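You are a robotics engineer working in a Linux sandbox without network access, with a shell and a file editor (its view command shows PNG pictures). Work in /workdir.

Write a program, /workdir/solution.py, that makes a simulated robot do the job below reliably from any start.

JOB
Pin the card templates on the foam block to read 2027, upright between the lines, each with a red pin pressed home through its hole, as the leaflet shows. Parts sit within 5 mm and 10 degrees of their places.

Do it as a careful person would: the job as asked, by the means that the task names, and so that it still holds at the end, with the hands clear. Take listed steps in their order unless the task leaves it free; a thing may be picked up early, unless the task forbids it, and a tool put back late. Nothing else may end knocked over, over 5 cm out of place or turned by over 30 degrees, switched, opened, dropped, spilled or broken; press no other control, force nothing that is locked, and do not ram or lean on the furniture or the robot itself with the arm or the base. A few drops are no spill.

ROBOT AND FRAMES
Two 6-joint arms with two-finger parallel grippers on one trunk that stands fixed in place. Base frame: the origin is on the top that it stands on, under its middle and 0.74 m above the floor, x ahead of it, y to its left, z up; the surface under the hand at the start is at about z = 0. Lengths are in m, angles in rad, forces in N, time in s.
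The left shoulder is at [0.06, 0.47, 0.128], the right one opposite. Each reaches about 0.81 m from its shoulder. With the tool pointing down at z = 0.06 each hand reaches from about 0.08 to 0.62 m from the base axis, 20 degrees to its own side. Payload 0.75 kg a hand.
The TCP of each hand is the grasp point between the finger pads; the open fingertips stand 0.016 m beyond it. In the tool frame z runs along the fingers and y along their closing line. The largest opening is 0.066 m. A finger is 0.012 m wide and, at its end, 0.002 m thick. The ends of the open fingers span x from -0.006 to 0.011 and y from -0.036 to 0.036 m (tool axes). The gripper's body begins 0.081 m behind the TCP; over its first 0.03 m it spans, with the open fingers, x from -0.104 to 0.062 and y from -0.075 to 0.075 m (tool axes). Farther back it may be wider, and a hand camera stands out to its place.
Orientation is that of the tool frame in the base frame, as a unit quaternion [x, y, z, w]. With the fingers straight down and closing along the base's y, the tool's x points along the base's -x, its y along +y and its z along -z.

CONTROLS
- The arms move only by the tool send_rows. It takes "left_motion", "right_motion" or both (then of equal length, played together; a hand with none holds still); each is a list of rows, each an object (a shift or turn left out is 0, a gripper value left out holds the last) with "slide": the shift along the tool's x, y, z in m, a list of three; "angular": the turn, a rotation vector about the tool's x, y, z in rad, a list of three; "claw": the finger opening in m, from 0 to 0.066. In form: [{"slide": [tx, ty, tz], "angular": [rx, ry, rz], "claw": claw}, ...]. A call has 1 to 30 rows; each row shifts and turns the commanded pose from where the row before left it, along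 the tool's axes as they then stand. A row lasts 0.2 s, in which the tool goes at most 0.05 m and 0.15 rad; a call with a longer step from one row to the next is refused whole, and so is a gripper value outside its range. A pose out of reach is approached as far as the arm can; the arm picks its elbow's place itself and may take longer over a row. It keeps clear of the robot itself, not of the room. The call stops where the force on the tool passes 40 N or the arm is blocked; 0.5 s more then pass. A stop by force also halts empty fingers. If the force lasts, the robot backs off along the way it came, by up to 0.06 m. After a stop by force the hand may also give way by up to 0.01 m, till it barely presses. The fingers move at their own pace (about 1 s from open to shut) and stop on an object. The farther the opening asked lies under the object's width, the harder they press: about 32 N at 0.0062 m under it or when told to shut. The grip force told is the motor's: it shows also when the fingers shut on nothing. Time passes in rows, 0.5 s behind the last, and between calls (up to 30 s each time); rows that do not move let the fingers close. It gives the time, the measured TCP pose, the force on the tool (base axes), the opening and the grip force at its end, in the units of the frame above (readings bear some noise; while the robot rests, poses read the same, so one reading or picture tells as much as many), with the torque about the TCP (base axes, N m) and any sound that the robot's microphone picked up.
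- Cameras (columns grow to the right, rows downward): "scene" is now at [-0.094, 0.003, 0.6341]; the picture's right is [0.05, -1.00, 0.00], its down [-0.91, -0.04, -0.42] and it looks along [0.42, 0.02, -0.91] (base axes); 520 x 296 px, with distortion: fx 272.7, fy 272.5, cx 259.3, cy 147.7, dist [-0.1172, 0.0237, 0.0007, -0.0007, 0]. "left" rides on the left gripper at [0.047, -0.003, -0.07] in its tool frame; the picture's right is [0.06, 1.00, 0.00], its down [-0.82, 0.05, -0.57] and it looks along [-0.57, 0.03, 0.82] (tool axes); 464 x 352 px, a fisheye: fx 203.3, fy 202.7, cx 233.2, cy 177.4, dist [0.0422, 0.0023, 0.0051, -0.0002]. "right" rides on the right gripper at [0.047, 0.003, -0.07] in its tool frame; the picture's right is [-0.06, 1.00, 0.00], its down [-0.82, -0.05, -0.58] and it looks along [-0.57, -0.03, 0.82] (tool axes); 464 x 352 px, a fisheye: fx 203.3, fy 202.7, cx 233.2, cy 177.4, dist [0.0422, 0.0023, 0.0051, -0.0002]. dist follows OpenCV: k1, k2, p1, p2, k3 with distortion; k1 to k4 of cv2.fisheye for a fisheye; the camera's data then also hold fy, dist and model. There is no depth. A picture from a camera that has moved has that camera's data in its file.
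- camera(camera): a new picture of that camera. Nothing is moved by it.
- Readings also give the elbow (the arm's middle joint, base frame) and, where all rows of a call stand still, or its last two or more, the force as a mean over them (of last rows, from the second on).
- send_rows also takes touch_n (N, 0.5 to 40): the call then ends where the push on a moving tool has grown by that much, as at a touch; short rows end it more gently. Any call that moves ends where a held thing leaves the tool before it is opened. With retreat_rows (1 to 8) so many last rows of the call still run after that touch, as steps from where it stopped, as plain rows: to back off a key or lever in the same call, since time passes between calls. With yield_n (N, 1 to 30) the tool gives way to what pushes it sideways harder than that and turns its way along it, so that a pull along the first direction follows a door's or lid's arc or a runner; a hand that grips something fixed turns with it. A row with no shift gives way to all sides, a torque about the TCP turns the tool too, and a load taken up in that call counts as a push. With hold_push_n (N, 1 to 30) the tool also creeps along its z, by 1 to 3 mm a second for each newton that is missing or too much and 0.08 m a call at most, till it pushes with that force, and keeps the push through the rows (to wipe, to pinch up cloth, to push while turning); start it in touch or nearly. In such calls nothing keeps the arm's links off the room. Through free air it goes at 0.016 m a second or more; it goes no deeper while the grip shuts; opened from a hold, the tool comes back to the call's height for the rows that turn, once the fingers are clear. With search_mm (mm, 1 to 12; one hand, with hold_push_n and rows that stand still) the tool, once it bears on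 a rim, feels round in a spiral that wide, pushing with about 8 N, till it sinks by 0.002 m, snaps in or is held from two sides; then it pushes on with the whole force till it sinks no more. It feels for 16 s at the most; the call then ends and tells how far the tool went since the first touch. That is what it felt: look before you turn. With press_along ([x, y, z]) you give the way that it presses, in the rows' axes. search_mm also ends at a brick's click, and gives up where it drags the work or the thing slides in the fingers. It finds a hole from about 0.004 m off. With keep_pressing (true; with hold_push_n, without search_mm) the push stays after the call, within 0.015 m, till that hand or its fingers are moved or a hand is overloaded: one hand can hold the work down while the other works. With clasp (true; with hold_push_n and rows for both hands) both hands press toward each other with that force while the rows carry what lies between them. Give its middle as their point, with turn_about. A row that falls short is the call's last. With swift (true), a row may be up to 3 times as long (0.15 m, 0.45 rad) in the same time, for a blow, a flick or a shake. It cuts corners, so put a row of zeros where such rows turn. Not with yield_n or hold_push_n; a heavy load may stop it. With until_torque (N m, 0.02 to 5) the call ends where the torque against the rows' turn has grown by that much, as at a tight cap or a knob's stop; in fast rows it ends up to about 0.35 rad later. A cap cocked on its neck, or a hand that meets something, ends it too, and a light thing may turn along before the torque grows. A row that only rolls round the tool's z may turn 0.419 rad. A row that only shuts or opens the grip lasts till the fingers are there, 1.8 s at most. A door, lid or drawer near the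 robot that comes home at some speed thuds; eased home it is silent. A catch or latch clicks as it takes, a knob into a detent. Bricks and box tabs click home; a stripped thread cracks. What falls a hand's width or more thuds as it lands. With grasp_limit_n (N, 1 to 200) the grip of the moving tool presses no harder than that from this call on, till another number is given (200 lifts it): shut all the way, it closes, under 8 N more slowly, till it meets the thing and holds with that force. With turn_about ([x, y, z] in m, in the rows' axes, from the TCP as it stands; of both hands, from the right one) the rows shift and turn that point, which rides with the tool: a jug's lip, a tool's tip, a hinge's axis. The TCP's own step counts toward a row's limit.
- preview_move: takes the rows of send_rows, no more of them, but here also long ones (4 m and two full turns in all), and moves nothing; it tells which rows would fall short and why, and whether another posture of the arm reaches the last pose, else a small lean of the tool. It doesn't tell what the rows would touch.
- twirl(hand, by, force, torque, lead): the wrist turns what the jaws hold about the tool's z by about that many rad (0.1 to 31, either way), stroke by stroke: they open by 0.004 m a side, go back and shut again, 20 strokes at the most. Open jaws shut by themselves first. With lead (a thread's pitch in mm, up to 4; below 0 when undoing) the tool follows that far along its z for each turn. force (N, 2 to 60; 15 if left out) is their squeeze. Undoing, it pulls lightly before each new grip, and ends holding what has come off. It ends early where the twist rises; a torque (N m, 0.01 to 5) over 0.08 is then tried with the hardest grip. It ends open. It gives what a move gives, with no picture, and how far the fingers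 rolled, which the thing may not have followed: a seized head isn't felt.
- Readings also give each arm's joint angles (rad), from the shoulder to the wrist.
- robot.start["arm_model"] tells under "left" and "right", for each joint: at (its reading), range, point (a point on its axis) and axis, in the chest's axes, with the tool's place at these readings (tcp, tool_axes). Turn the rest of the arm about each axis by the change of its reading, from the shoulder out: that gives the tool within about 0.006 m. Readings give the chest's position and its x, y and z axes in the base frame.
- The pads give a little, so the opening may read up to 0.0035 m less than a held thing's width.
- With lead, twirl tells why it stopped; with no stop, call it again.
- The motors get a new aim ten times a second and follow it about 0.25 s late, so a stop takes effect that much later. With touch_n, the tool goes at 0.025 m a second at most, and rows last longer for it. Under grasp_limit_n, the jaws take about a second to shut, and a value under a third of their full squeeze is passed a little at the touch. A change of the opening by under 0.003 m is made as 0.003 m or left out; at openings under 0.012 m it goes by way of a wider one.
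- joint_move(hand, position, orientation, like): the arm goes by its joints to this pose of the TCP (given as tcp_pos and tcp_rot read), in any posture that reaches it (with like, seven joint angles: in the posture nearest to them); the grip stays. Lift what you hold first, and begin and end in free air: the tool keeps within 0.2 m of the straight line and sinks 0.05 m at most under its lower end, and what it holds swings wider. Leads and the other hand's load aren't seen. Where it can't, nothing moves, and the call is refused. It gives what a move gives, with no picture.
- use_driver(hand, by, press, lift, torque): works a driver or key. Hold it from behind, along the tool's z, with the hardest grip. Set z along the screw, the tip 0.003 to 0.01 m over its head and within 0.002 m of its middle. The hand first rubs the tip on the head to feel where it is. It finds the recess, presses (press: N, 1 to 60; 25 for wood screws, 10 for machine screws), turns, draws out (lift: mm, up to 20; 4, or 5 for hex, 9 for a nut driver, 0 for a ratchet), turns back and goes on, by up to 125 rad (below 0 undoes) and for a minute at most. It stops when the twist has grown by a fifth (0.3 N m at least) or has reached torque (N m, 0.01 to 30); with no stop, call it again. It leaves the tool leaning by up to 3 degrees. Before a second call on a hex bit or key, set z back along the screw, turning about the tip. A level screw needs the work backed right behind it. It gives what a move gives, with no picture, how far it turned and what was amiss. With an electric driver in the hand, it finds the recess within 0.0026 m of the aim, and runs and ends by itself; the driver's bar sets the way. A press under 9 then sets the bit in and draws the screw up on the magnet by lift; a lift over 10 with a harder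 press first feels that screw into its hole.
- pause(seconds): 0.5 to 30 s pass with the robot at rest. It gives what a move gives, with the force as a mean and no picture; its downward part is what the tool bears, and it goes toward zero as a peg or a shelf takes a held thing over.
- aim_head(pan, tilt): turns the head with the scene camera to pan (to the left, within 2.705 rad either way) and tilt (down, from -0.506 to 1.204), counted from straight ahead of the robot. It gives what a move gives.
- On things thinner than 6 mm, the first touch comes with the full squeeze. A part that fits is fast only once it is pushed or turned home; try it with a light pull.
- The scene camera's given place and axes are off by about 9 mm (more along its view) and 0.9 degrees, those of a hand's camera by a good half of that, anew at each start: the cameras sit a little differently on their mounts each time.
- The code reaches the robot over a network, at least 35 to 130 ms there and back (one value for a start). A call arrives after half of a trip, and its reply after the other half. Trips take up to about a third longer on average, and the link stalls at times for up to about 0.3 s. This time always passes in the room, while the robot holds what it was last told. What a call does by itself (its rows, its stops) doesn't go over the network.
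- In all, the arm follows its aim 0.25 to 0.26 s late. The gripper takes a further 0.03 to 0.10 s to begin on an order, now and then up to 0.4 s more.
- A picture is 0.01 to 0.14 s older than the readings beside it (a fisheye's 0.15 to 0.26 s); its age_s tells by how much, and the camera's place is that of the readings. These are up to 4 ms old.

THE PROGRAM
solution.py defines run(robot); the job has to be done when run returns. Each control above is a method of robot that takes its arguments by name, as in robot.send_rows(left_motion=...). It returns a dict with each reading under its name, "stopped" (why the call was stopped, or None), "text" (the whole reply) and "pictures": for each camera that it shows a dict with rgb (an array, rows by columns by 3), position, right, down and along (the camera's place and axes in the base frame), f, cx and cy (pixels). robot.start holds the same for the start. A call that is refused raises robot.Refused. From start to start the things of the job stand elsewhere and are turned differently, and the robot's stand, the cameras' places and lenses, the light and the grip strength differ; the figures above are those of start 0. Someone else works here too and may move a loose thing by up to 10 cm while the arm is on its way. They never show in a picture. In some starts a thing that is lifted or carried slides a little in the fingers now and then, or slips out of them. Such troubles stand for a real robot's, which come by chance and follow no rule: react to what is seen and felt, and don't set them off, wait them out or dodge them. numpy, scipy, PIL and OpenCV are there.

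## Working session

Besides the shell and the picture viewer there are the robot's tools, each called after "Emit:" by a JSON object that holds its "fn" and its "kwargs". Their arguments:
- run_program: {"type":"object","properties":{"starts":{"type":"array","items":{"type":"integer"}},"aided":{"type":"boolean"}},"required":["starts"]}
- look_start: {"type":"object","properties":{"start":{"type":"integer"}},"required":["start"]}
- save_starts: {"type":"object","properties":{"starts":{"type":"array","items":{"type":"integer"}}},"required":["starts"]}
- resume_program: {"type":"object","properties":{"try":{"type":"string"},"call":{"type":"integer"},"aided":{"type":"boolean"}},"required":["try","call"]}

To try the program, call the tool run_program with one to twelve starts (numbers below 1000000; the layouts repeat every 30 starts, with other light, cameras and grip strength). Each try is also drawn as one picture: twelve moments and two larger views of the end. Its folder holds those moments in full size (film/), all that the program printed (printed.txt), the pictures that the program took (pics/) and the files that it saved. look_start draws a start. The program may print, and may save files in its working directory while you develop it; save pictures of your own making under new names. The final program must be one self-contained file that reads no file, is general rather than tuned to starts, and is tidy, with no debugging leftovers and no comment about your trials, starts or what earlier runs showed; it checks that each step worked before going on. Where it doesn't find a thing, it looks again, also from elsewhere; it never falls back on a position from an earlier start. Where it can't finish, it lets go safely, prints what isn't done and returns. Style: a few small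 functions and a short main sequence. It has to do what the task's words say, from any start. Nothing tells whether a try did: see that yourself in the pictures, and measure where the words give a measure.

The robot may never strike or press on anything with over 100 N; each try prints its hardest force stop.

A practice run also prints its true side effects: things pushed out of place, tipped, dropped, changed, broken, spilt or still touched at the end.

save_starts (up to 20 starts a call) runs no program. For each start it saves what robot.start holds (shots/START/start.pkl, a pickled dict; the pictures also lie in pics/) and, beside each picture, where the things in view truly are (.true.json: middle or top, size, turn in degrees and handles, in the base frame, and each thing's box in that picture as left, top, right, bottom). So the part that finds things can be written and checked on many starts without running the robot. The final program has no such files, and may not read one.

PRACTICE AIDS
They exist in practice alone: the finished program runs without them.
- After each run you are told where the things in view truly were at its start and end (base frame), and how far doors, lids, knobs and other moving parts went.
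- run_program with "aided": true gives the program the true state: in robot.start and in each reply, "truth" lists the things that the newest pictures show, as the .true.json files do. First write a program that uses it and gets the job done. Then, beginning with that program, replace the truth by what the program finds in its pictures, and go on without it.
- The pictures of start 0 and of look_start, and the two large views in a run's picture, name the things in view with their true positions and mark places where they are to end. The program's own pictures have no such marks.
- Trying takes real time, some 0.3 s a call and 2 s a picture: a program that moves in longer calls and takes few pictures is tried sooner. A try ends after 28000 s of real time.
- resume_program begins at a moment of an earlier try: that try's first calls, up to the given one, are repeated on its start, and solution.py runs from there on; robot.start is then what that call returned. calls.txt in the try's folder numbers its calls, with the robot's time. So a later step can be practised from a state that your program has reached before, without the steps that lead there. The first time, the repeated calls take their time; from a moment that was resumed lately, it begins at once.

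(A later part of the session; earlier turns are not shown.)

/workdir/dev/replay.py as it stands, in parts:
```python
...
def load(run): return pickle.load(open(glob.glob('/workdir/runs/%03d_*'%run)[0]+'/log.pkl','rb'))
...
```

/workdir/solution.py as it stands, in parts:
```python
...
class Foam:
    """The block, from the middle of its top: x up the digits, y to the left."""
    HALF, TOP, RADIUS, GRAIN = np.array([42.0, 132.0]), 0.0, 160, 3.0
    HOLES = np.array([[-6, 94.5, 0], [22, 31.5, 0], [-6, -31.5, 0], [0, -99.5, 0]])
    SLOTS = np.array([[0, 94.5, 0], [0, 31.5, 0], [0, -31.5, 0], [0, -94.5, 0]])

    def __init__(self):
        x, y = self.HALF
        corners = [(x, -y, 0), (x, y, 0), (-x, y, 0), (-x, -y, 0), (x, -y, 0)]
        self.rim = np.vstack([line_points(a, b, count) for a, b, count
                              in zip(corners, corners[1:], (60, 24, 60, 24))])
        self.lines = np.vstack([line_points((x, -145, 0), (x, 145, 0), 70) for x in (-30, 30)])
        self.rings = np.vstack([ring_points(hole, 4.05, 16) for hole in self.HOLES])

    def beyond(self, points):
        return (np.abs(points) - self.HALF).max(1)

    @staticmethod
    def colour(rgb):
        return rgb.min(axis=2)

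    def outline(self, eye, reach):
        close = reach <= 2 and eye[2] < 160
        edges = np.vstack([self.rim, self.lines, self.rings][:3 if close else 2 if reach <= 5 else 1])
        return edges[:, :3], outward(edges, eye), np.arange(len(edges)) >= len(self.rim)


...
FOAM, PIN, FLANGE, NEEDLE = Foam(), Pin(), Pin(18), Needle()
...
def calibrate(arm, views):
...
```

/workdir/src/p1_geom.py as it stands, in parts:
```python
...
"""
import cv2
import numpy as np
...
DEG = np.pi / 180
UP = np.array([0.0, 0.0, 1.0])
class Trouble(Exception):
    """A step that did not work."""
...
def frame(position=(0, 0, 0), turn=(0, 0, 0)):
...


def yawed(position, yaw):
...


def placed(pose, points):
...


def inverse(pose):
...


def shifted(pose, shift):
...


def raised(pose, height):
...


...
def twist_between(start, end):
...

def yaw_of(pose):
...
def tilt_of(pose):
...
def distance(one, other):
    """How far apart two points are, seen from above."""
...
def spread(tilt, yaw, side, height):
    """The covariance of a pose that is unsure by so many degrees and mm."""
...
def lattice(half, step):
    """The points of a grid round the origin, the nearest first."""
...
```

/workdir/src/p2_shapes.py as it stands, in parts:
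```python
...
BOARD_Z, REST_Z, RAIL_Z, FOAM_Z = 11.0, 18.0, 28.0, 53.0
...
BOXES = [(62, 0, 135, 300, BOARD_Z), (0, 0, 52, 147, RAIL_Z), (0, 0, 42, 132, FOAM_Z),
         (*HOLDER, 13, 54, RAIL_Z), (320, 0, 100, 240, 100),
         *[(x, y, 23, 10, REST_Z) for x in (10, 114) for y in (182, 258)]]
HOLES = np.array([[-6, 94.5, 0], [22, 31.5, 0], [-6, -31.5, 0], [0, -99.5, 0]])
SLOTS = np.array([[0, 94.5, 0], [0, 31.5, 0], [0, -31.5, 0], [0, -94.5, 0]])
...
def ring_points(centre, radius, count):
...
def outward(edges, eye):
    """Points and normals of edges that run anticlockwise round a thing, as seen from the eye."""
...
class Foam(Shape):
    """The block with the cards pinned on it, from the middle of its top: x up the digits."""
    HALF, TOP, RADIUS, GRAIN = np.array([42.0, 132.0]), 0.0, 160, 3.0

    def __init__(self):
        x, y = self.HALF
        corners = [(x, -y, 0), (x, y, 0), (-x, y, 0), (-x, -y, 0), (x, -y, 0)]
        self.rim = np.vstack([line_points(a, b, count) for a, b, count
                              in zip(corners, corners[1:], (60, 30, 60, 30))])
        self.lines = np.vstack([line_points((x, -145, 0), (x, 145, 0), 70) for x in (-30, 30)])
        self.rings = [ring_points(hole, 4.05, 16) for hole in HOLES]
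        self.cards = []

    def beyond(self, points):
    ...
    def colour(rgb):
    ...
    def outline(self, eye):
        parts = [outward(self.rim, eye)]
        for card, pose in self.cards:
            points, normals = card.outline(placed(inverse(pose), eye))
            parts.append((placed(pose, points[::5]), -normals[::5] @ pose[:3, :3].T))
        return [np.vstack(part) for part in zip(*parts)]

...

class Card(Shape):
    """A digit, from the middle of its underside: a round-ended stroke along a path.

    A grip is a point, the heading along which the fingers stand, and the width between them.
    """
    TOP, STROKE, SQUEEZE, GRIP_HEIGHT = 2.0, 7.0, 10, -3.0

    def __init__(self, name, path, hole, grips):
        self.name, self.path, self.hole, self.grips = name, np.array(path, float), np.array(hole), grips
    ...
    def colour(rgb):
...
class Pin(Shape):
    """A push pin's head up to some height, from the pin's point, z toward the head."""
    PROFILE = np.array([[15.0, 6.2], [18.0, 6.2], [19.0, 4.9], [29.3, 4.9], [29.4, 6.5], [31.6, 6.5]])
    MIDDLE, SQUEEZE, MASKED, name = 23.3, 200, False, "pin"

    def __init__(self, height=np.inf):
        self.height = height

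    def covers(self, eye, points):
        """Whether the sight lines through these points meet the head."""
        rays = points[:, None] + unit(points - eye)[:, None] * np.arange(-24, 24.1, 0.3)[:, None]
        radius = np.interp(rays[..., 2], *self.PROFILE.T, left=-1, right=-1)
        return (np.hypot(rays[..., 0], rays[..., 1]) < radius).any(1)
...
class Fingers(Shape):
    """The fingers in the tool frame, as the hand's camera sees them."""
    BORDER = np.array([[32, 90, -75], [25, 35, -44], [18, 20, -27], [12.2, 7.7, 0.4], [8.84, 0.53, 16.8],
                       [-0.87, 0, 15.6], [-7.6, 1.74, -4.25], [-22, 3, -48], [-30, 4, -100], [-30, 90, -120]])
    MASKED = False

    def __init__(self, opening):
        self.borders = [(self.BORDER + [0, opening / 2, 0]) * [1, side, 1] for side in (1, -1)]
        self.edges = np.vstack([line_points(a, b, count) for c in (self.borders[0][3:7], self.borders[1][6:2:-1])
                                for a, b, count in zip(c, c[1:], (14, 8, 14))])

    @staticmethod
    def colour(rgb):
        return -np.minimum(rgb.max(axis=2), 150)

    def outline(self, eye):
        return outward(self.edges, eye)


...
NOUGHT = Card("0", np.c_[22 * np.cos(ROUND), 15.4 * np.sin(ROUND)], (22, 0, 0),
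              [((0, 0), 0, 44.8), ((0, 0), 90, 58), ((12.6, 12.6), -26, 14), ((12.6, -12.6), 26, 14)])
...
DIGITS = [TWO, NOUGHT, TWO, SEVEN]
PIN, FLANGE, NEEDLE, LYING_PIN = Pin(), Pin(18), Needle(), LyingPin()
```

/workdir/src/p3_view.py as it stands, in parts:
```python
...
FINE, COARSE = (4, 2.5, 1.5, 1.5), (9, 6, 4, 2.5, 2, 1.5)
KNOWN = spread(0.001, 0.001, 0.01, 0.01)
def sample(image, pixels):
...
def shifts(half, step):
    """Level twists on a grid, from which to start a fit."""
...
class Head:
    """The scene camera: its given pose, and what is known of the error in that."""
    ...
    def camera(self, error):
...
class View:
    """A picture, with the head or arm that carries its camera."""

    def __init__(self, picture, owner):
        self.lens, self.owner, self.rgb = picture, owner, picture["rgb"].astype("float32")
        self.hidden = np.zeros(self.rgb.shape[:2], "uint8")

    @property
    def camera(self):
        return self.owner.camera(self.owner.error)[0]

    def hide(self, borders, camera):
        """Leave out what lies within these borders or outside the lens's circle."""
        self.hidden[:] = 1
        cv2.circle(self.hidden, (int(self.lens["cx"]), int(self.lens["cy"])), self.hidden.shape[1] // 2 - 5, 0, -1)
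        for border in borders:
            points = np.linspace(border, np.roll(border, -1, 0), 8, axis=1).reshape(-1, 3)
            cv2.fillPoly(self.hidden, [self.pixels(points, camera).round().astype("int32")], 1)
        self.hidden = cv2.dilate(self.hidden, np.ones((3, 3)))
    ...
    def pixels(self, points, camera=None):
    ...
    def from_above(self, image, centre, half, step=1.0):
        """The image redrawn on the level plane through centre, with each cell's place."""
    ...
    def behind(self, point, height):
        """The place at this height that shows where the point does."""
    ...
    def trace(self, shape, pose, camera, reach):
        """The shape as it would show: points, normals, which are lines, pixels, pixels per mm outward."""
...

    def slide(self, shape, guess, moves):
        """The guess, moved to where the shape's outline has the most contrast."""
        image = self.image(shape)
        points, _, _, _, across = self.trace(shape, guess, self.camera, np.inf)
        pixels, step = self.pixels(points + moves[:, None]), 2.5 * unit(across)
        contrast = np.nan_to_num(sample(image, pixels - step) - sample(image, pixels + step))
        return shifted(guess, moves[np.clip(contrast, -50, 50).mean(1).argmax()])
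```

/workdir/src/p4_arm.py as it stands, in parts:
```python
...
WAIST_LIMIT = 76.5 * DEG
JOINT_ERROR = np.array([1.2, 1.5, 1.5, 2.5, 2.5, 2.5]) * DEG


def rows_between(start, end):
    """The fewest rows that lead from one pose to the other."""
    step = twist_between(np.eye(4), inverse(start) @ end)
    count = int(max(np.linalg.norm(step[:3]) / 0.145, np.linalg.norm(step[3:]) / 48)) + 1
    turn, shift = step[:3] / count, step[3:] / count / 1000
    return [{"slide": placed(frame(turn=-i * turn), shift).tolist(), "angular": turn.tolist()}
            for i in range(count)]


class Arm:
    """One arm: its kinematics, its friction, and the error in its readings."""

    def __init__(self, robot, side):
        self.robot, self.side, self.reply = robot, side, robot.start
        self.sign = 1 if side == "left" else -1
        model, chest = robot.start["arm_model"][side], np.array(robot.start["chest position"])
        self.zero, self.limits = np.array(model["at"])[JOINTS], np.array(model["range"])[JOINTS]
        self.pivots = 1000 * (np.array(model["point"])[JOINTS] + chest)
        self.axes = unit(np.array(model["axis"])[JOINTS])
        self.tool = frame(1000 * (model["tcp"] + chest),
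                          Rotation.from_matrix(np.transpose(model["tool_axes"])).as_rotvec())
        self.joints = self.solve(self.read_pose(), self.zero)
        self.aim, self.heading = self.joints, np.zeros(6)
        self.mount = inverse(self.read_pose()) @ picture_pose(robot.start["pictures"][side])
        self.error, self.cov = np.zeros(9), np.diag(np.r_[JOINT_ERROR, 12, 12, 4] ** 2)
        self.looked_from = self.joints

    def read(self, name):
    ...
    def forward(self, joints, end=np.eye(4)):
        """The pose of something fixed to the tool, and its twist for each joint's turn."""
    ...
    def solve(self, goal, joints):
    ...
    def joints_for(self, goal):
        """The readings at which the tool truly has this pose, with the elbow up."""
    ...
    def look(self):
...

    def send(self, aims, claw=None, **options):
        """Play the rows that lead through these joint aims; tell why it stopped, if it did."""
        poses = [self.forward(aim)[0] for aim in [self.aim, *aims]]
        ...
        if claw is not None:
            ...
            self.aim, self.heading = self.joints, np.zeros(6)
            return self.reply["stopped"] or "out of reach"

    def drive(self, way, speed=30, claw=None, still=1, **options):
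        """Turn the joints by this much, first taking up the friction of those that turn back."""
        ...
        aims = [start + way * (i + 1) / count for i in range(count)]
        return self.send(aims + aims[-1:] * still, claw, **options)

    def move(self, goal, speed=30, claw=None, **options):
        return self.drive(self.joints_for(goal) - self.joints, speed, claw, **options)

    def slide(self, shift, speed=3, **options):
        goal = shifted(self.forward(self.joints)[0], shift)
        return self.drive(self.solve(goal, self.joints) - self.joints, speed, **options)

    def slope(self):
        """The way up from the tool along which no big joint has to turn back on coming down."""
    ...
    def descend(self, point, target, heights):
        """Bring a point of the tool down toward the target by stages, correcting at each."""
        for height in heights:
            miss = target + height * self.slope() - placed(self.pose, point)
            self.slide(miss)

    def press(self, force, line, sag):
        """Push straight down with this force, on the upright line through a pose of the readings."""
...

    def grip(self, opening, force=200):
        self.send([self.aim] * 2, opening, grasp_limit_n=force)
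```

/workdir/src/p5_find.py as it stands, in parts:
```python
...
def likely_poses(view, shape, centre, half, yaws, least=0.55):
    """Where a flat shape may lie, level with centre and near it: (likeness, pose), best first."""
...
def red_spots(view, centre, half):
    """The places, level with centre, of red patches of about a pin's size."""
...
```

View /workdir/v/a.png

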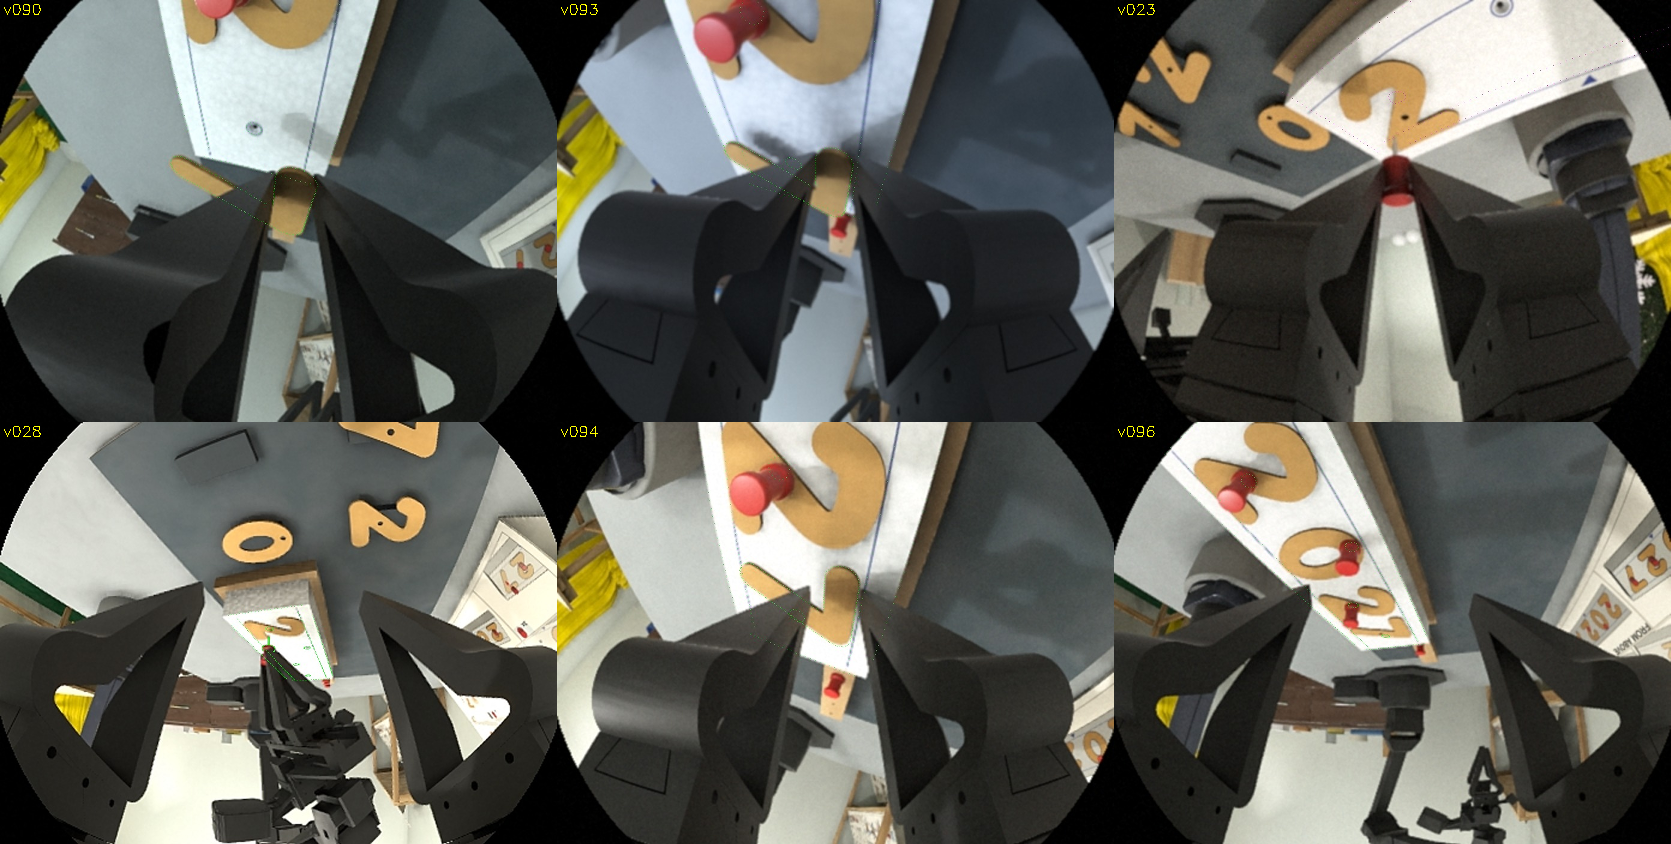

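```bash
cd /workdir; cat > dev/ed.py <<'E'
def sub(path, old, new, count=1):
    path='/workdir/'+path; s=open(path).read(); assert old in s, (path, old); open(path,'w').write(s.replace(old,new,count))
E
python3 - <<'E'
import sys; sys.path.insert(0,'dev'); from ed import sub
p='src/p2_shapes.py'
sub(p,'The block with the cards pinned on it, from the middle of its top: x up the digits.','The block, from the middle of its top: x up the digits, y to the left.')
sub(p,'''        self.rings = [ring_points(hole, 4.05, 16) for hole in HOLES]
        self.cards = []
''','''        self.rings = np.vstack([ring_points(hole, 4.05, 16) for hole in HOLES])
''')
s=open(p).read()
a=s.index('        parts = [outward(self.rim'); b=s.index('class Card')
s=s[:a]+'''        return outward(self.rim, eye)

    def dark_lines(self, eye, reach):
        if reach > 5:
            return super().dark_lines(eye, reach)
        return outward(np.vstack([self.lines, self.rings]) if reach <= 2 and eye[2] < 160 else self.lines, eye)


'''+s[b:]
s=s.replace('PIN, FLANGE, NEEDLE, LYING_PIN = Pin(), ','FOAM, PIN, FLANGE, NEEDLE, LYING_PIN = Foam(), Pin(), ')
s=s.replace('''    MIDDLE, SQUEEZE, MASKED, name = 23.3, 200, False, "pin"
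''','''    MIDDLE, SQUEEZE, MASKED, name, points = 23.3, 200, False, "pin", np.zeros((1, 3))
''')
open(p,'w').write(s)
p='src/p1_geom.py'
sub(p,'import cv2','from itertools import product\n\nimport cv2')
p='src/p4_arm.py'
sub(p,'''JOINT_ERROR = np.array([1.2, 1.5, 1.5, 2.5, 2.5, 2.5]) * DEG
''','''JOINT_ERROR = np.array([1.2, 1.5, 1.5, 2.5, 2.5, 2.5]) * DEG
FINGERTIP = np.array([8.8, 0, 16.5])


def tool_at(tip, heading, lean):
    """The tool with its fingertips at tip, its camera toward heading and leaning that way (degrees)."""
    turn = frame(turn=(0, lean * DEG, 0)) @ frame(turn=(np.pi, 0, 0))
    return yawed(tip, heading * DEG) @ turn @ frame(-FINGERTIP)


def tip_of(tool):
    return placed(tool, FINGERTIP)
''')
sub(p,'''    """One arm: its kinematics, its friction, and the error in its readings."""''','''    """One arm: its kinematics, its friction, the error in its readings, and what it holds."""''')
sub(p,'''        self.error, self.cov = np.zeros(9), np.diag(np.r_[JOINT_ERROR, 12, 12, 4] ** 2)
        self.looked_from = self.joints
''','''        self.calibrated, self.load, self.held, self.width = False, None, None, 0
        self.forget()

    def forget(self):
        self.error, self.cov = np.zeros(9), np.diag(np.r_[JOINT_ERROR, 12, 12, 4] ** 2)
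        self.looked_from = self.joints
''')
sub(p,'''    @property
    def pose(self):
        return shifted(self.forward(self.joints + self.error[:6])[0], self.error[6:])
''','''    def pose_at(self, joints):
        return shifted(self.forward(joints + self.error[:6])[0], self.error[6:])

    @property
    def pose(self):
        return self.pose_at(self.joints)
''')
sub(p,'''    def send(self, aims, claw=None, **options):
        """Play the rows that lead through these joint aims; tell why it stopped, if it did."""''','''    def calibrate(self):
        """Learn from the fingertips in the picture where the camera truly sits on the hand."""
        view, shape = self.look(), Fingers(self.opening)
        view.rgb = np.maximum(view.rgb, self.robot.start["pictures"][self.side]["rgb"])
        guess = view.slide(shape, self.pose, lattice((12, 12, 24), (1.2, 1.2, 2)) @ view.camera[:3, :3].T)
        seen = view.expect(shape, guess, spread(0.3, 0.3, 5, 5), (3, 2, 1.5, 1.5), held=True)
        self.mount, self.calibrated = inverse(seen) @ self.pose @ self.mount, True

    def send(self, aims, claw=None, **options):
        """Play the rows that lead through these joint aims."""''')
sub(p,'''            return self.reply["stopped"] or "out of reach"
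''','''            reason = self.reply["stopped"] or f"the {self.side} hand fell short of its aim"
            if self.load and "left the tool" in reason:
                self.release()
            raise Trouble(reason)
''')
sub(p,'''    def drive(self, way, speed=30, claw=None, still=1, **options):''','''    def drive(self, way, speed, claw=None, still=2):''')
sub(p,'''        return self.send(aims + aims[-1:] * still, claw, **options)

    def move(self, goal, speed=30, claw=None, **options):
        return self.drive(self.joints_for(goal) - self.joints, speed, claw, **options)

    def slide(self, shift, speed=3, **options):
        goal = shifted(self.forward(self.joints)[0], shift)
        return self.drive(self.solve(goal, self.joints) - self.joints, speed, **options)
''','''        self.send(aims + aims[-1:] * still, claw)

    def move(self, goal, speed=10, claw=None):
        self.drive(self.joints_for(goal) - self.joints, speed, claw)

    def slide(self, shift, speed, still=2):
        goal = shifted(self.forward(self.joints)[0], shift)
        self.drive(self.solve(goal, self.joints) - self.joints, speed, still=still)
''')
sub(p,'''            miss = target + height * self.slope() - placed(self.pose, point)
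            self.slide(miss)
''','''            self.slide(target + height * self.slope() - placed(self.pose, point), 3, still=1)
''')
sub(p,'''    def grip(self, opening, force=200):
        self.send([self.aim] * 2, opening, grasp_limit_n=force)
''','''    def grip(self, shape, pose, width):
        self.load, self.held, self.width = shape, inverse(self.pose) @ pose, width
        self.send([self.aim] * 2, 0, grasp_limit_n=shape.SQUEEZE)
        self.check_grip()

    def check_grip(self):
        if abs(self.opening - self.width) > 4:
            self.release()
            raise Trouble(f"the {self.side} hand has no proper hold")

    def release(self):
        """Open the fingers a little and rise clear."""
        self.load = None
        self.send([self.aim] * 2, min(max(self.width + 6, 22), 66), grasp_limit_n=200)
        self.slide(UP * 28, 6)

    def lowest(self):
        """The height of the lowest point of the load and the fingertips."""
        tips = FINGERTIP + [[0, self.width / 2, 0], [0, -self.width / 2, 0]]
        return placed(self.pose, np.vstack([placed(self.held, self.load.points), tips]))[:, 2].min()
''')
p='src/p3_view.py'
sub(p,'''    def slide(self, shape''','''    def expect(self, shape, *where, **options):
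        """Fit a shape that has to be there."""
        pose = self.fit(shape, *where, **options)
        if pose is None:
            raise Trouble(f"the {shape.name} is not seen where it should be")
        return pose

    def slide(self, shape''')
p='src/p2_shapes.py'
sub(p,'HALF, TOP, RADIUS, GRAIN = np.array([42.0, 132.0]), 0.0, 160, 3.0','HALF, TOP, RADIUS, GRAIN, name = np.array([42.0, 132.0]), 0.0, 160, 3.0, "block"')
sub(p,'''    MASKED = False

    def __init__(self, opening)''','''    MASKED, name = False, "pair of fingertips"

    def __init__(self, opening)''')
E
cat > src/p6_bench.py <<'E'


# ---------------------------------------------------------------- the bench

TRAVEL_Z, PINNED_Z = 100.0, 72.0
SPARE_PLACE = np.array([100, 0, BOARD_Z - FOAM_Z])
HOUSINGS = np.vstack([lattice((15, 24, 0), (10, 8, 1)) + (50, 0, -53),
                      lattice((80, 75, 0), (16, 15, 1)) + (-22, 0, -81)])


def hand_points(opening):
    """Points on the outside of the fingers, the camera and the gripper's body."""
    fingers = [np.linspace(border[1:7], border[2:8], 4).reshape(-1, 3) for border in Fingers(opening).borders]
    return np.vstack([*fingers, HOUSINGS])


def at_least(tool, height):
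    return raised(tool, max(height - tip_of(tool)[2], 0))


class Bench:
    """The robot at its work: where the block is, what is in the way, and how far the job is."""

    def __init__(self, robot):
        self.robot, self.foam, self.pinned, self.setbacks = robot, None, 0, 0
        self.left, self.right = self.arms = Arm(robot, "left"), Arm(robot, "right")

    @property
    def card(self):
        return DIGITS[self.pinned]

    @property
    def slot(self):
        return self.foam @ frame(SLOTS[self.pinned])

    @property
    def hole(self):
        return placed(self.foam, HOLES[self.pinned])

    def local(self, points):
        return placed(inverse(self.foam), points)

    def ground(self, points, pins=False):
        """The height of the kit under each point."""
        boxes = np.array(BOXES + [(x, y, 8, 8, PINNED_Z) for x, y, _ in HOLES[:self.pinned * pins]])
        inside = (np.abs(self.local(points)[..., None, :2] - boxes[:, :2]) < boxes[:, 2:4]).all(-1)
        return (inside * boxes[:, 4]).max(-1)

    def resting(self, view, point, height):
        """The place on the ground above which a point of that height shows like this one."""
        for level in (FOAM_Z, RAIL_Z, REST_Z, BOARD_Z, 0):
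            place = view.behind(point, level + height) - UP * height
            if self.ground(place) >= level:
                return place

    def clearance(self, tool, opening):
        """By how much the hand clears the kit; only the fingertips may bear on it."""
        points = hand_points(opening)
        needed = np.clip((FINGERTIP[2] - points[:, 2]) / 3 - 5, -5, 4)
        points = placed(tool, points)
        return (points[:, 2] - self.ground(points, pins=True) - needed).min()

    def choose(self, ways):
        """The first way, (arm, tool poses, opening, ...), that is clear and within easy reach, if any."""
        for room, slack in ((15, 0), (3, 4)):
            for way in ways:
                arm, tools, opening = way[:3]
                if all(self.clearance(tool, opening) > -slack
                       and min(arm.room(tool), arm.room(raised(tool, 40))) > room for tool in tools):
                    return way

    def free_arms(self, point):
        """The empty hands, that on the point's side first."""
        return [arm for arm in self.arms[::1 if point[1] > -60 else -1] if arm.load is None]

    def travel(self, arm, goal, claw=None):
        """Rise, and go above the goal on a path that passes over everything."""
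        for height in TRAVEL_Z + np.array([0, 25, 55]):
            ends = [arm.joints_for(at_least(tool, height)) for tool in (arm.pose, goal)]
            if self.foam is None or all(self.clearance(arm.pose_at(joints), 66) > 15
                                        for joints in np.linspace(*ends, 12)):
                break
        if tip_of(arm.pose)[2] < height - 8:
            arm.slide(UP * (height - tip_of(arm.pose)[2]), 20, still=0)
        arm.move(at_least(goal, height), 35, claw)

    def send_in(self, arm, goal, claw=None):
        """Travel with one hand while the other keeps out of the way."""
        self.park(self.right if arm is self.left else self.left)
        self.travel(arm, goal, claw)

    def park(self, arm):
        """Take the hand aside; it keeps only a pin that is ready to go in."""
        if arm.load not in (None, PIN):
            self.set_down(arm)
        goal = tool_at((250, 340 * arm.sign, 170), 0, 0)
        if np.linalg.norm(tip_of(arm.pose) - tip_of(goal)) > 35:
            self.travel(arm, goal, None if arm.load else 66)

    def set_down(self, arm, pose=None):
        """Lay the load on the free part of the board, in this pose or as it hangs."""
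        now, spare = arm.pose @ arm.held, placed(self.foam, SPARE_PLACE)
        goal = (shifted(now, spare - now[:3, 3]) if pose is None else pose) @ inverse(arm.held)
        self.travel(arm, goal)
        arm.move(raised(goal, 30))
        arm.descend(FINGERTIP, tip_of(arm.pose) + UP * (BOARD_Z - 2 - arm.lowest()), (8, 0))
        arm.release()

    def scenes(self):
        """Pictures by the head camera with the hands aside, straight ahead first."""
        for pan, tilt in ((0, 1.05), (0.4, 1.15), (-0.4, 1.15)):
            for arm in self.arms:
                self.park(arm)
            self.robot.aim_head(pan=pan, tilt=tilt)
            picture = self.robot.camera(camera="scene")["pictures"]["scene"]
            yield View(picture, Head(picture))

    def views(self):
        """Pictures of the board for as long as more are asked for: by the head, then by the hands."""
        for view in self.scenes():
            view.fit(FOAM, self.foam, KNOWN, FINE, shifts((8, 8), 8), least=0.3)
            yield view
        for x, y in product((-10, 100), (200, 0, -200)):
            view = self.look_at(placed(self.foam, (x, y, 40)))
            if view is not None:
                yield view

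    def sight(self, arm):
        """A picture by the hand, with the arm's error corrected by the block in it."""
        view = arm.look()
        view.expect(FOAM, self.foam, KNOWN, COARSE, shifts((10, 10), 10), least=0.3)
        return view

    def look_at(self, point):
        """A close picture of a place, if a hand can get above it."""
        way = self.choose([(arm, [at_least(tool_at(point + UP * 33, heading * arm.sign, lean), height)], 66)
                           for height, arm, lean, heading
                           in product((60, 85), self.free_arms(point), (20, 32), (20, 0, 50, 80))])
        if way is None:
            return None
        arm, tool = way[0], raised(way[1][0], 12)
        self.send_in(arm, tool, 66)
        arm.move(tool, 15)
        return self.sight(arm) if self.ground(point) == FOAM_Z else arm.look()

    def orient(self):
        """Find the block, and let each arm learn from it how far its readings are off."""
        self.foam = find_foam(self.scenes())
        for arm in (self.right, self.left):
            arm.forget()
            place = (50 - 15 * (self.setbacks % 3), 110 * arm.sign, 70)
            self.send_in(arm, self.foam @ tool_at(place, 20 * arm.sign, 10))
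            if not arm.calibrated:
                arm.calibrate()
            arm.look().expect(FOAM, self.foam, KNOWN, (14, *COARSE), shifts((30, 30), 15))
E
cat >> src/p5_find.py <<'E'


def find_foam(views):
    for view in views:
        for _, guess in likely_poses(view, FOAM, np.array([200, 0, FOAM_Z]), (150, 220), np.arange(-45, 46, 5) * DEG):
            pose = view.fit(FOAM, guess, spread(0.01, 3, 10, 0.01), FINE, shifts((5, 5), 5), least=0.4)
            if pose is not None:
                return pose
    raise Trouble("the block is not in sight")
E
cat > src/p7_cards.py <<'E'


# ---------------------------------------------------------------- handling

def pick(bench, arm, shape, pose, grip, width):
    """Close in on a thing, measuring it anew as the hand comes down, and grip it."""
    doubt = spread(0.01 + 0.3 * tilt_of(pose) / DEG, 2, 2, 0.7)
    bench.send_in(arm, pose @ grip, opening_for(width))
    for height in (45, 22):
        arm.move(shifted(pose @ grip, arm.slope() * height))
        pose = arm.look().expect(shape, pose, doubt, COARSE, shifts((8, 8), 8))
    for heights in ((12, 5), (0,)):
        arm.descend(FINGERTIP, tip_of(pose @ grip), heights)
        pose = arm.look().expect(shape, pose, doubt, least=0.4)
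    arm.grip(shape, pose, width)


def opening_for(width):
    return min(1.1 * width + 11, 66)


def lift(bench, shape, pose, goals):
    """Take up a lying thing by a grip that also suits one of the goals; return the arm and that goal."""
    grips = np.roll(np.array(shape.grips, object), -(bench.setbacks // 2), axis=0)
    ways = []
    for goal, arm, flip, (point, heading, width), lean in product(
            goals, bench.free_arms(pose[:3, 3]), (0, 180), grips, (20, 27, 34, 10, 0)):
        grip = yawed((*point, shape.GRIP_HEIGHT), (heading + flip) * DEG) @ tool_at((2, 0, 0), 0, lean)
        ways.append((arm, [pose @ grip, goal @ grip], opening_for(width), grip, width, goal))
    way = bench.choose(ways)
    if way is None:
        raise Trouble(f"no hand can take the {shape.name} where it lies")
    arm, _, _, grip, width, goal = way
    pick(bench, arm, shape, pose, grip, width)
    arm.slide(UP * 20, 5)
    measure_load(arm, arm.look())
    return arm, goal


def measure_load(arm, view):
    """Learn how the thing now sits in the fingers."""
    arm.check_grip()
    pose = view.expect(arm.load, arm.pose @ arm.held, spread(2.5, 2.5, 2, 1), COARSE[1:], shifts((5, 5), 5), held=True)
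    arm.held = inverse(arm.pose) @ pose


# ---------------------------------------------------------------- the cards

YAWS = np.arange(-180, 180, 12) * DEG
TILTS = np.pad(lattice((25, 25), (25, 25)) * DEG, ((0, 0), (0, 4)))


def examine_card(bench, place):
    """The pose of the next digit's card from a close look at a place, or None if it is not there."""
    card, view = bench.card, bench.look_at(place)
    for _, guess in likely_poses(view, card, place, (25, 25), YAWS, 0.45)[:2] if view else []:
        pose = view.fit(card, guess, spread(15, 10, 10, 10), COARSE, TILTS, least=0.7, held=True)
        if pose is not None and tilt_of(pose) < 5 * DEG:
            level = yawed(bench.resting(view, pose[:3, 3], 0), yaw_of(pose))
            pose = view.fit(card, level, spread(0.01, 3, 5, 0.5), COARSE)
        if pose is not None:
            return hole_end_first(view, pose) if card is NOUGHT else pose


def hole_end_first(view, pose):
    """The nought's outline fits either way round; its hole tells which is right."""
    def card_colour(pose):
        points = NOUGHT.hole + UP * NOUGHT.TOP + lattice((1, 1, 0), (1, 1, 1))
        return sample(NOUGHT.colour(view.rgb), view.pixels(placed(pose, points))).mean()
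    return min(pose, pose @ yawed(0, np.pi), key=card_colour)


def find_card(bench):
    """The pose of a loose card of the next digit: one on the block first, else the nearest."""
    taken, slot = placed(bench.foam, SLOTS[:bench.pinned]), bench.slot[:3, 3]
    for view in bench.views():
        ranked = []
        for likeness, guess in likely_poses(view, bench.card, placed(bench.foam, (40, 0, -25)), (165, 370), YAWS, 0.6):
            place = bench.resting(view, guess[:3, 3], 0)
            if all(distance(place, other) > 20 for other in taken):
                ranked.append((likeness < 0.75, distance(place, slot), place))
        for *_, place in sorted(ranked, key=lambda item: item[:2])[:4]:
            pose = examine_card(bench, place)
            if pose is not None:
                return pose
    raise Trouble(f"no loose {bench.card.name} is in sight")


def lies_well(bench, pose, tolerance):
    """Whether the card lies upright in its slot, with its hole over the block's."""
    turn = np.linalg.norm(twist_between(bench.slot, pose)[:3])
    return distance(placed(pose, bench.card.hole), bench.hole) < tolerance and turn < 5.5 * DEG


def place_card(bench, arm, goal):
    """Lower the card with its hole over the block's, and let it go."""
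    bench.travel(arm, shifted(goal @ inverse(arm.held), arm.slope() * 30))
    measure_load(arm, bench.sight(arm))
    arm.move(shifted(goal @ inverse(arm.held), arm.slope() * 18), 8)
    for heights in ((9, 5), (2.5, 0.3)):
        measure_load(arm, bench.sight(arm))
        hole = placed(arm.held, bench.card.hole)
        arm.descend(hole, bench.hole + UP * (placed(arm.pose, hole)[2] - arm.lowest()), heights)
    arm.release()


def lay_card(bench):
    """Bring the next digit's card into its slot, and return its pose there."""
    pose = find_card(bench)
    goals = [raised(bench.slot, abs(tilt) / 2) @ frame(turn=(0, tilt * DEG, 0)) for tilt in (0, 4, -4, 8, -8, 12, -12)]
    for tolerance in (1.9, 1.9, 2.2, 2.5):
        if lies_well(bench, pose, tolerance):
            return pose
        arm, goal = lift(bench, bench.card, pose, goals)
        place_card(bench, arm, goal)
        pose = bench.sight(arm).expect(bench.card, bench.slot, spread(0.01, 5, 4, 0.1), COARSE, shifts((6, 6), 6))
    raise Trouble(f"the {bench.card.name} does not come to lie over its hole")
E
cat > src/p8_pins.py <<'E'


# ---------------------------------------------------------------- the pins

HEADINGS = (-35, -20, -50, -65, -78, -5)
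PIN_WIDTH, STANDING_DEPTH, HOME_DEPTH = 11.5, 14.5, 13.0


def point_first(view, pose):
    """A lying pin's head looks much the same either way round; the needle tells which is right."""
    def streak(pose):
        image = view.from_above(view.rgb.mean(2), np.zeros(3), (0, 0))[0] if False else view.rgb.mean(2)
        points = lattice((4, 0, 0), (1, 1, 1)) + (16, 0, LYING_PIN.AXIS[2, 3])
        cut = np.array([sample(image, view.pixels(placed(pose, points + (0, y, 0)))).mean()
                        for y in np.arange(-4, 4.1, 0.5)])
        left, middle, right = cut[:-8], cut[4:-4], cut[8:]
        return np.nan_to_num(np.abs(2 * middle - left - right) - np.abs(left - right)).max()
    return max(pose, pose @ yawed(0, np.pi), key=streak)


def examine_pin(bench, place):
    """The shape and pose of a pin from a close look at a place, or None if there is none."""
    view = bench.look_at(place + UP * 8)
    spots = red_spots(view, place + UP * 8, (35, 35)) if view else []
    if not spots:
        return None
    place = min(spots, key=lambda spot: distance(spot, place)) - UP * 8
    if place[2] == RAIL_Z or distance(place, bench.hole) < 12:
        doubt = spread(0.01, 0.01, 4, 0.5 if place[2] == RAIL_Z else 6)
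        pose = view.fit(PIN, frame(place - UP * STANDING_DEPTH), doubt, COARSE, shifts((4, 4), 4), least=0.6)
        if pose is not None:
            return PIN, pose
    turns = np.outer(np.arange(-90, 90, 15) * DEG, [0, 0, 1, 0, 0, 0])
    pose = view.fit(LYING_PIN, frame(place), spread(0.01, 90, 4, 1), COARSE[1:], turns, least=0.55)
    return None if pose is None else (LYING_PIN, point_first(view, pose))


def find_pin(bench):
    """The shape and pose of a loose pin: one on the block first, then those in the holder."""
    taken = placed(bench.foam, HOLES[:bench.pinned])
    for view in bench.views():
        places = [bench.resting(view, spot, 8) for spot in red_spots(view, placed(bench.foam, (30, 0, -16)), (170, 400))]
        places = [place for place in places if all(distance(place, other) > 10 for other in taken)]
        for place in sorted(places, key=lambda place: (-place[2], place[1]))[:5]:
            found = examine_pin(bench, place)
            if found:
                return found
    raise Trouble("no loose pin is in sight")


def pin_ways(bench, poses, grips):
    """The ways for the right hand to take a pin at one of these poses and press it home."""
    return [(bench.right, [pose @ grip, yawed(bench.hole - UP * HOME_DEPTH, heading * DEG) @ grip],
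             opening_for(PIN_WIDTH), pose, grip) for grip, heading, pose in product(grips, HEADINGS, poses)]


def take_standing_pin(bench, pose):
    poses = [yawed(pose[:3, 3], heading * DEG) for heading in (-25, -50, 0, -75)]
    way = bench.choose(pin_ways(bench, poses, [tool_at((1, 0, 15.3), 0, lean) for lean in (30, 35, 40)]))
    if way is None:
        raise Trouble("the right hand cannot take the pin")
    pick(bench, bench.right, PIN, *way[3:], PIN_WIDTH)


def take_lying_pin(bench, pose):
    """Grip a lying pin from behind; if it points the wrong way for that, lay it down better first."""
    grips = [tool_at((0, 0, 16), 0, lean) for lean in (55, 60, 65)]
    way = bench.choose(pin_ways(bench, [pose @ LYING_PIN.AXIS], grips))
    if way is None:
        goals = [bench.foam @ yawed(SPARE_PLACE, yaw * DEG) for yaw in (90, 120, 60, 150, 30, 0)]
        goals = [goal for goal in goals if bench.choose(pin_ways(bench, [goal @ LYING_PIN.AXIS], grips))]
        arm, goal = lift(bench, LYING_PIN, pose, goals)
        bench.set_down(arm, goal)
        shape, pose = examine_pin(bench, goal[:3, 3]) or (None, None)
        way = shape and bench.choose(pin_ways(bench, [pose @ LYING_PIN.AXIS], grips))
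    if way is None:
        raise Trouble("the lying pin cannot be gripped from behind")
    arm = bench.right
    pick(bench, arm, LYING_PIN, pose, LYING_PIN.AXIS @ way[4], PIN_WIDTH)
    arm.load, arm.held = PIN, arm.held @ LYING_PIN.AXIS


def measure_pin(arm, own, side):
    """Learn how the pin sits in the fingers, from the hand's own picture and one from the side."""
    arm.check_grip()
    pose, doubt = arm.pose @ arm.held, spread(1.5, 0.01, 1.5, 1.5)
    for view, shape, reaches, widen in ((own, PIN, COARSE[1:], 5), (own, NEEDLE, FINE[1:], 1),
                                        (side, FLANGE, FINE[1:], 1), (side, NEEDLE, (2, 1.5, 1.5), 1)):
        seen = view.fit(shape, pose, doubt, reaches, least=0.35, held=True)
        if seen is not None:
            pose, doubt = seen, widen * view.doubt + spread(0.1, 0.01, 0.1, 0.1)
    arm.held = inverse(arm.pose) @ pose


def steer_pin(bench, laid):
    """Bring the needle's point into the card's hole while the left hand watches from the side."""
    arm, hole = bench.right, bench.hole
    bench.sight(arm)
    pin = arm.pose @ arm.held
    upright = frame(hole + arm.slope() * 22, np.cross(pin[:3, 2], UP)) @ frame(-pin[:3, 3])
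    arm.move(upright @ arm.pose, 8)
    bench.sight(arm)
    for heights in ((13, 8), (4,), (1.5,)):
        mouth = (hole + placed(laid, bench.card.hole)) / 2 + UP * Card.TOP
        arm.descend(arm.held[:3, 3], mouth, heights)
        view = bench.sight(arm)
        laid = view.expect(bench.card, laid, spread(0.01, 1, 1, 0.01), FINE)
        if not lies_well(bench, laid, 3):
            raise Trouble(f"the {bench.card.name} has left its place")
        measure_pin(arm, view, bench.sight(bench.left))
    arm.descend(arm.held[:3, 3], (hole + placed(laid, bench.card.hole)) / 2, (-0.5,))


def press_pin(bench):
    """Press the pin in, step by step harder; tell whether its needle has entered."""
    arm = bench.right
    miss = bench.hole - placed(arm.pose, arm.held[:3, 3])
    line, sag = shifted(arm.forward(arm.joints)[0], miss), arm.aim - arm.joints
    for force in (3, 6, 8, 10, 11, 12, 13, 14, 15, 16, 18):
        arm.press(force, line, sag)
        depth = (bench.hole - placed(arm.pose, arm.held[:3, 3]))[2]
        stuck = depth < 2 and (force > 11 or force > 7 and arm.read("ft_force")[2] > 9)
        if stuck or depth > HOME_DEPTH + 1:
            break
    arm.press(0, line, sag)
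    return not stuck


def pin_card(bench, laid):
    """Press a pin home through the card."""
    arm, hole = bench.right, bench.hole
    if arm.load is None:
        shape, pose = find_pin(bench)
        (take_standing_pin if shape is PIN else take_lying_pin)(bench, pose)
    pin = arm.pose @ arm.held
    in_hole = distance(pin[:3, 3], hole) < 5 and pin[2, 3] < FOAM_Z
    if not in_hole:
        arm.slide(UP * 25, 3)
    way = bench.choose([(arm, [yawed(hole - UP * HOME_DEPTH, heading * DEG) @ inverse(arm.held)], 22, heading)
                        for heading in HEADINGS])
    if way is None:
        raise Trouble("the right hand cannot bring the pin to the hole")
    side = way[3] + 105
    bench.travel(bench.left, tool_at(placed(yawed(hole, side * DEG), (150, 0, 45)), side, 30), 66)
    bench.sight(bench.left)
    if not in_hole:
        bench.travel(arm, shifted(way[1][0], arm.slope() * 43))
    for _ in range(3):
        if not in_hole:
            steer_pin(bench, laid)
        if press_pin(bench):
            break
        arm.slide(UP * 12, 3)
    else:
        raise Trouble("the needle does not find the hole")
    arm.release()
    pin = bench.sight(bench.left).expect(PIN, frame(hole - UP * 12), spread(1, 0.01, 1, 3), COARSE[1:])
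    if hole[2] - pin[2, 3] < HOME_DEPTH - 1.2:
        raise Trouble("the pin is not home yet")


# ---------------------------------------------------------------- the job

def clear_away(bench):
    """Put down whatever is still held, and take both hands aside."""
    for arm, _ in product(bench.arms, range(3)):
        try:
            if arm.load:
                bench.set_down(arm)
            bench.park(arm)
        except (Trouble, bench.robot.Refused) as trouble:
            print(f"Trouble in taking the {arm.side} hand aside: {trouble}.")


def run(robot):
    bench = Bench(robot)
    while bench.pinned < len(DIGITS) and bench.setbacks < 10:
        try:
            bench.orient()
            while bench.pinned < len(DIGITS):
                pin_card(bench, lay_card(bench))
                bench.pinned += 1
        except (Trouble, robot.Refused) as trouble:
            print(f"Setback at digit {bench.pinned + 1}: {trouble}.")
            bench.setbacks += 1
    clear_away(bench)
    if bench.pinned < len(DIGITS):
        print("Not done: the digits", ", ".join(card.name for card in DIGITS[bench.pinned:]), "are not pinned.")
    else:
        print("All four digits are pinned.")
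E
sed -i 's/        image = view.from_above(view.rgb.mean(2), np.zeros(3), (0, 0))\[0\] if False else view.rgb.mean(2)/        image = view.rgb.mean(2)/' src/p8_pins.py
cat > dev/hook.py <<'E'


# ---- dev hooks
import re, pickle, time, copy, os, builtins, traceback
np.set_printoptions(precision=1, suppress=True, linewidth=200)
LOG=[]
_F=open('log.txt','w')
def log(*a): builtins.print(*a,file=_F,flush=True)
def print(*a):
    log('!!',*a); builtins.print(*a)
    if 'Setback' in a[0]: log('   at',[f.name+':%d'%f.lineno for f in traceback.extract_tb(__import__('sys').exc_info()[2])][1:])
def show(p):
    if p is None: return 'None'
    e=Rotation.from_matrix(p[:3,:3]).as_euler('xyz',degrees=True)
    return '(%.1f %.1f %.1f | %.1f %.1f %.1f)'%(*p[:3,3],*e)
def sname(s): return s.name if isinstance(s,Card) else type(s).__name__
def overlay(view,shape,pose,col):
    if not hasattr(view,'im'): view.im=cv2.resize(view.lens['rgb'][...,::-1],None,fx=2,fy=2,interpolation=cv2.INTER_CUBIC)
    px=view.trace(shape,pose,view.camera,1.5)[3]
    for u in np.round((px+0.5)*2-0.5).astype(int):
        if 0<=u[0]<view.im.shape[1] and 0<=u[1]<view.im.shape[0]: view.im[u[1],u[0]]=col
_vinit=View.__init__
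def vinit(s,p,o):
    _vinit(s,p,o); s.n=len(LOG); st={k:copy.deepcopy(v) for k,v in o.__dict__.items() if k not in('robot','reply','load')}
    LOG.append(dict(pic=p,state=st,fits=[],truth=TRUTH[0],call=SPY[0].n,foam=BENCH[0].foam,pinned=BENCH[0].pinned,reply={k:v for k,v in getattr(o,'reply',{}).items() if k not in('pictures','truth','arm_model')}))
View.__init__=vinit
_fit=View.fit
def fit(s,shape,guess,doubt,*a,**k):
    s.match=0; before=s.camera; r=_fit(s,shape,guess,doubt,*a,**k)
    LOG[s.n]['fits'].append((sname(shape),guess,doubt,a,k,r,s.match))
    d=twist_between(before,s.camera)
    log('    v%d %s %s m=%.2f %s cam %s %s'%(s.n,getattr(s.owner,'side','h')[0],sname(shape),s.match,show(r) if r is not None else 'NONE '+show(guess),d[:3]/DEG,d[3:]))
    overlay(s,shape,guess if r is None else r,(255,0,255) if r is None else (0,255,0)); cv2.imwrite('v%03d.jpg'%s.n,s.im,[1,88])
    return r
View.fit=fit
TRUTH=[None]; SPY=[None]; BENCH=[None]
class Spy:
    def __init__(s,robot): s.r=robot; s.start=robot.start; s.Refused=robot.Refused; TRUTH[0]=robot.start.get('truth'); s.n=0; s.clock=0
    def __getattr__(s,name):
        def call(**k):
            r=getattr(s.r,name)(**k); s.n+=1; s.clock=r.get('clock',s.clock)
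            if name=='camera': TRUTH[0]=r.get('truth')
            t=' '.join(l for l in r['text'].split('\n') if not re.match(r"(clock|chest|head pan|(left|right)_|(left|right) joints allow)",l)).strip()
            if r.get('stopped') or (t and name=='send_rows' and t!='heard: snap'): log('  #%d'%s.n,t[:200])
            return r
        return call
def truth(*names):
    T=TRUTH[0] or []; b=[t for t in T if 'block' in t['name']]
    L=['%s %s %d %d'%(t['name'].split()[-1],np.round(np.array(t['centre'])*1000).astype(int),t['yaw'],t['tilt']) for t in T if any(n in t['name'] for n in names)]
    if L: log('     true','; '.join(L))
SENDS=[]
_send=Arm.send
def send(s,aims,*a,**k):
    try: return _send(s,aims,*a,**k)
    finally: SENDS.append(dict(side=s.side,n=s.robot.n,aim=aims[-1],joints=s.joints,F=s.read('ft_force'),pose=s.pose,opening=s.opening,load=s.load and s.load.name,text=s.reply['stopped']))
Arm.send=send
_binit=Bench.__init__
def binit(s,r): BENCH[0]=s; _binit(s,r)
Bench.__init__=binit
def wrap(owner,name,before=None,after=None):
    f=owner[name] if isinstance(owner,dict) else getattr(owner,name)
    def g(*a,**k):
        if before: before(*a,**k)
        r=f(*a,**k)
        if after: after(r,*a,**k)
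        return r
    owner.__setitem__(name,g) if isinstance(owner,dict) else setattr(owner,name,g)
G=globals()
def tool_txt(t):
    z=-t[:3,2]; return 'h%d l%d'%(np.arctan2(-t[0,1]*-1,t[1,1]*-1)/DEG,np.arccos(z[2])/DEG)
STATE={}
wrap(G,'lay_card',lambda b: log('SLOT',b.pinned,'call',SPY[0].n,'t %.0f'%SPY[0].clock))
wrap(G,'find_card',after=lambda r,b:(log('  found card',show(inverse(b.foam)@r)),truth('card','block') if b.setbacks else 0))
wrap(G,'find_pin',after=lambda r,b:(log('  found',sname(r[0]),show(inverse(b.foam)@r[1])),truth('pin','block') if b.setbacks or r[0] is not PIN else 0))
def _pick(b,arm,shape,pose,grip,width): STATE['grip']=grip; log('  pick',arm.side,sname(shape),'w',width,tool_txt(pose@grip),'call',SPY[0].n)
wrap(G,'pick',_pick)
wrap(Arm,'grip',lambda s,shape,pose,w: log('  miss',tip_of(s.pose)-tip_of(pose@STATE['grip']),'F',s.read('ft_force')),lambda r,s,*a: log('  grip %.1f'%s.opening,s.read('grasp_force')))
def _ml(r,arm,*a):
    d=inverse(STATE['held'])@arm.held
    if np.linalg.norm(d[:3,3])>1.5 or tilt_of(d)>2.5*DEG or abs(yaw_of(d))>2.5*DEG: log('  inhand shift',show(d),'%.1f'%arm.opening)
def _mp(r,arm,*a):
    p=arm.pose@arm.held; log('  two-view',show(inverse(STATE['held'])@arm.held),'tip',p[:3,3]-BENCH[0].hole,'tilt %.1f'%(tilt_of(p)/DEG),[t['tilt'] for t in TRUTH[0] or [] if 'pin' in t['name'] and t['centre'][2]>.066])
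wrap(G,'measure_load',lambda arm,*a: STATE.update(held=arm.held),_ml)
wrap(G,'measure_pin',lambda arm,*a: STATE.update(held=arm.held),_mp)
wrap(G,'place_card',lambda b,arm,goal: log('  place tilt %.0f'%(tilt_of(goal)/DEG),tool_txt(goal@inverse(arm.held)),'call',SPY[0].n))
def _lw(r,b,pose,tol):
    d=placed(pose,b.card.hole)-b.hole
    if tol<2.9 and np.linalg.norm(d)<40: log(' RESULT card',b.pinned,d[:2],'yaw %.1f'%(yaw_of(inverse(b.slot)@pose)/DEG),r)
wrap(G,'lies_well',after=_lw)
def _pr(r,s,force,*a):
    at=placed(s.pose,s.held[:3,3])-BENCH[0].hole; STATE['push'].append('%d:%s%.0f%s'%(force,at if force in(3,0) else '%.1f/'%at[2],s.read('ft_force')[2],'*'*('snap' in s.reply['text'])))
wrap(Arm,'press',after=_pr)
wrap(G,'press_pin',lambda b: STATE.update(push=[tool_txt(b.right.pose),str(placed(b.right.pose,b.right.held[:3,3])-b.hole)]),lambda r,b: log('  push',' '.join(STATE['push']),r))
wrap(G,'pin_card',after=lambda r,b,laid: log(' RESULT pin',b.pinned,LOG[-1]['fits'][-1][5][:3,3]-b.hole,'m %.2f'%LOG[-1]['fits'][-1][6]))
_run=run
def run(robot):
    t=time.process_time(); SPY[0]=Spy(robot)
    try: _run(SPY[0])
    finally:
        pickle.dump(LOG,open('log.pkl','wb')); pickle.dump(SENDS,open('sends.pkl','wb')); log('END cpu',round(time.process_time()-t),'views',len(LOG),'t %.0f'%SPY[0].clock)
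E
cat > mk.sh <<'E'
#!/bin/bash
# usage: mk.sh final | mk.sh dev [extra hook files]
cd /workdir
cat src/p[1-8]*.py > dev/lib.py
if [ "$1" = final ]; then cp dev/lib.py solution.py; else shift; cat dev/lib.py dev/hook.py "$@" > solution.py; fi
python3 -m py_compile solution.py
E
./mk.sh dev; python3 -m pyflakes dev/lib.py 2>&1 | head; wc -l dev/lib.py; df -h /workdir | tail -1; du -sh runs
```

```text
python3.13: No module named pyflakes
1144 dev/lib.py
/dev/vda        252G  3.1G   79G   4% /
1.6G	runs
```

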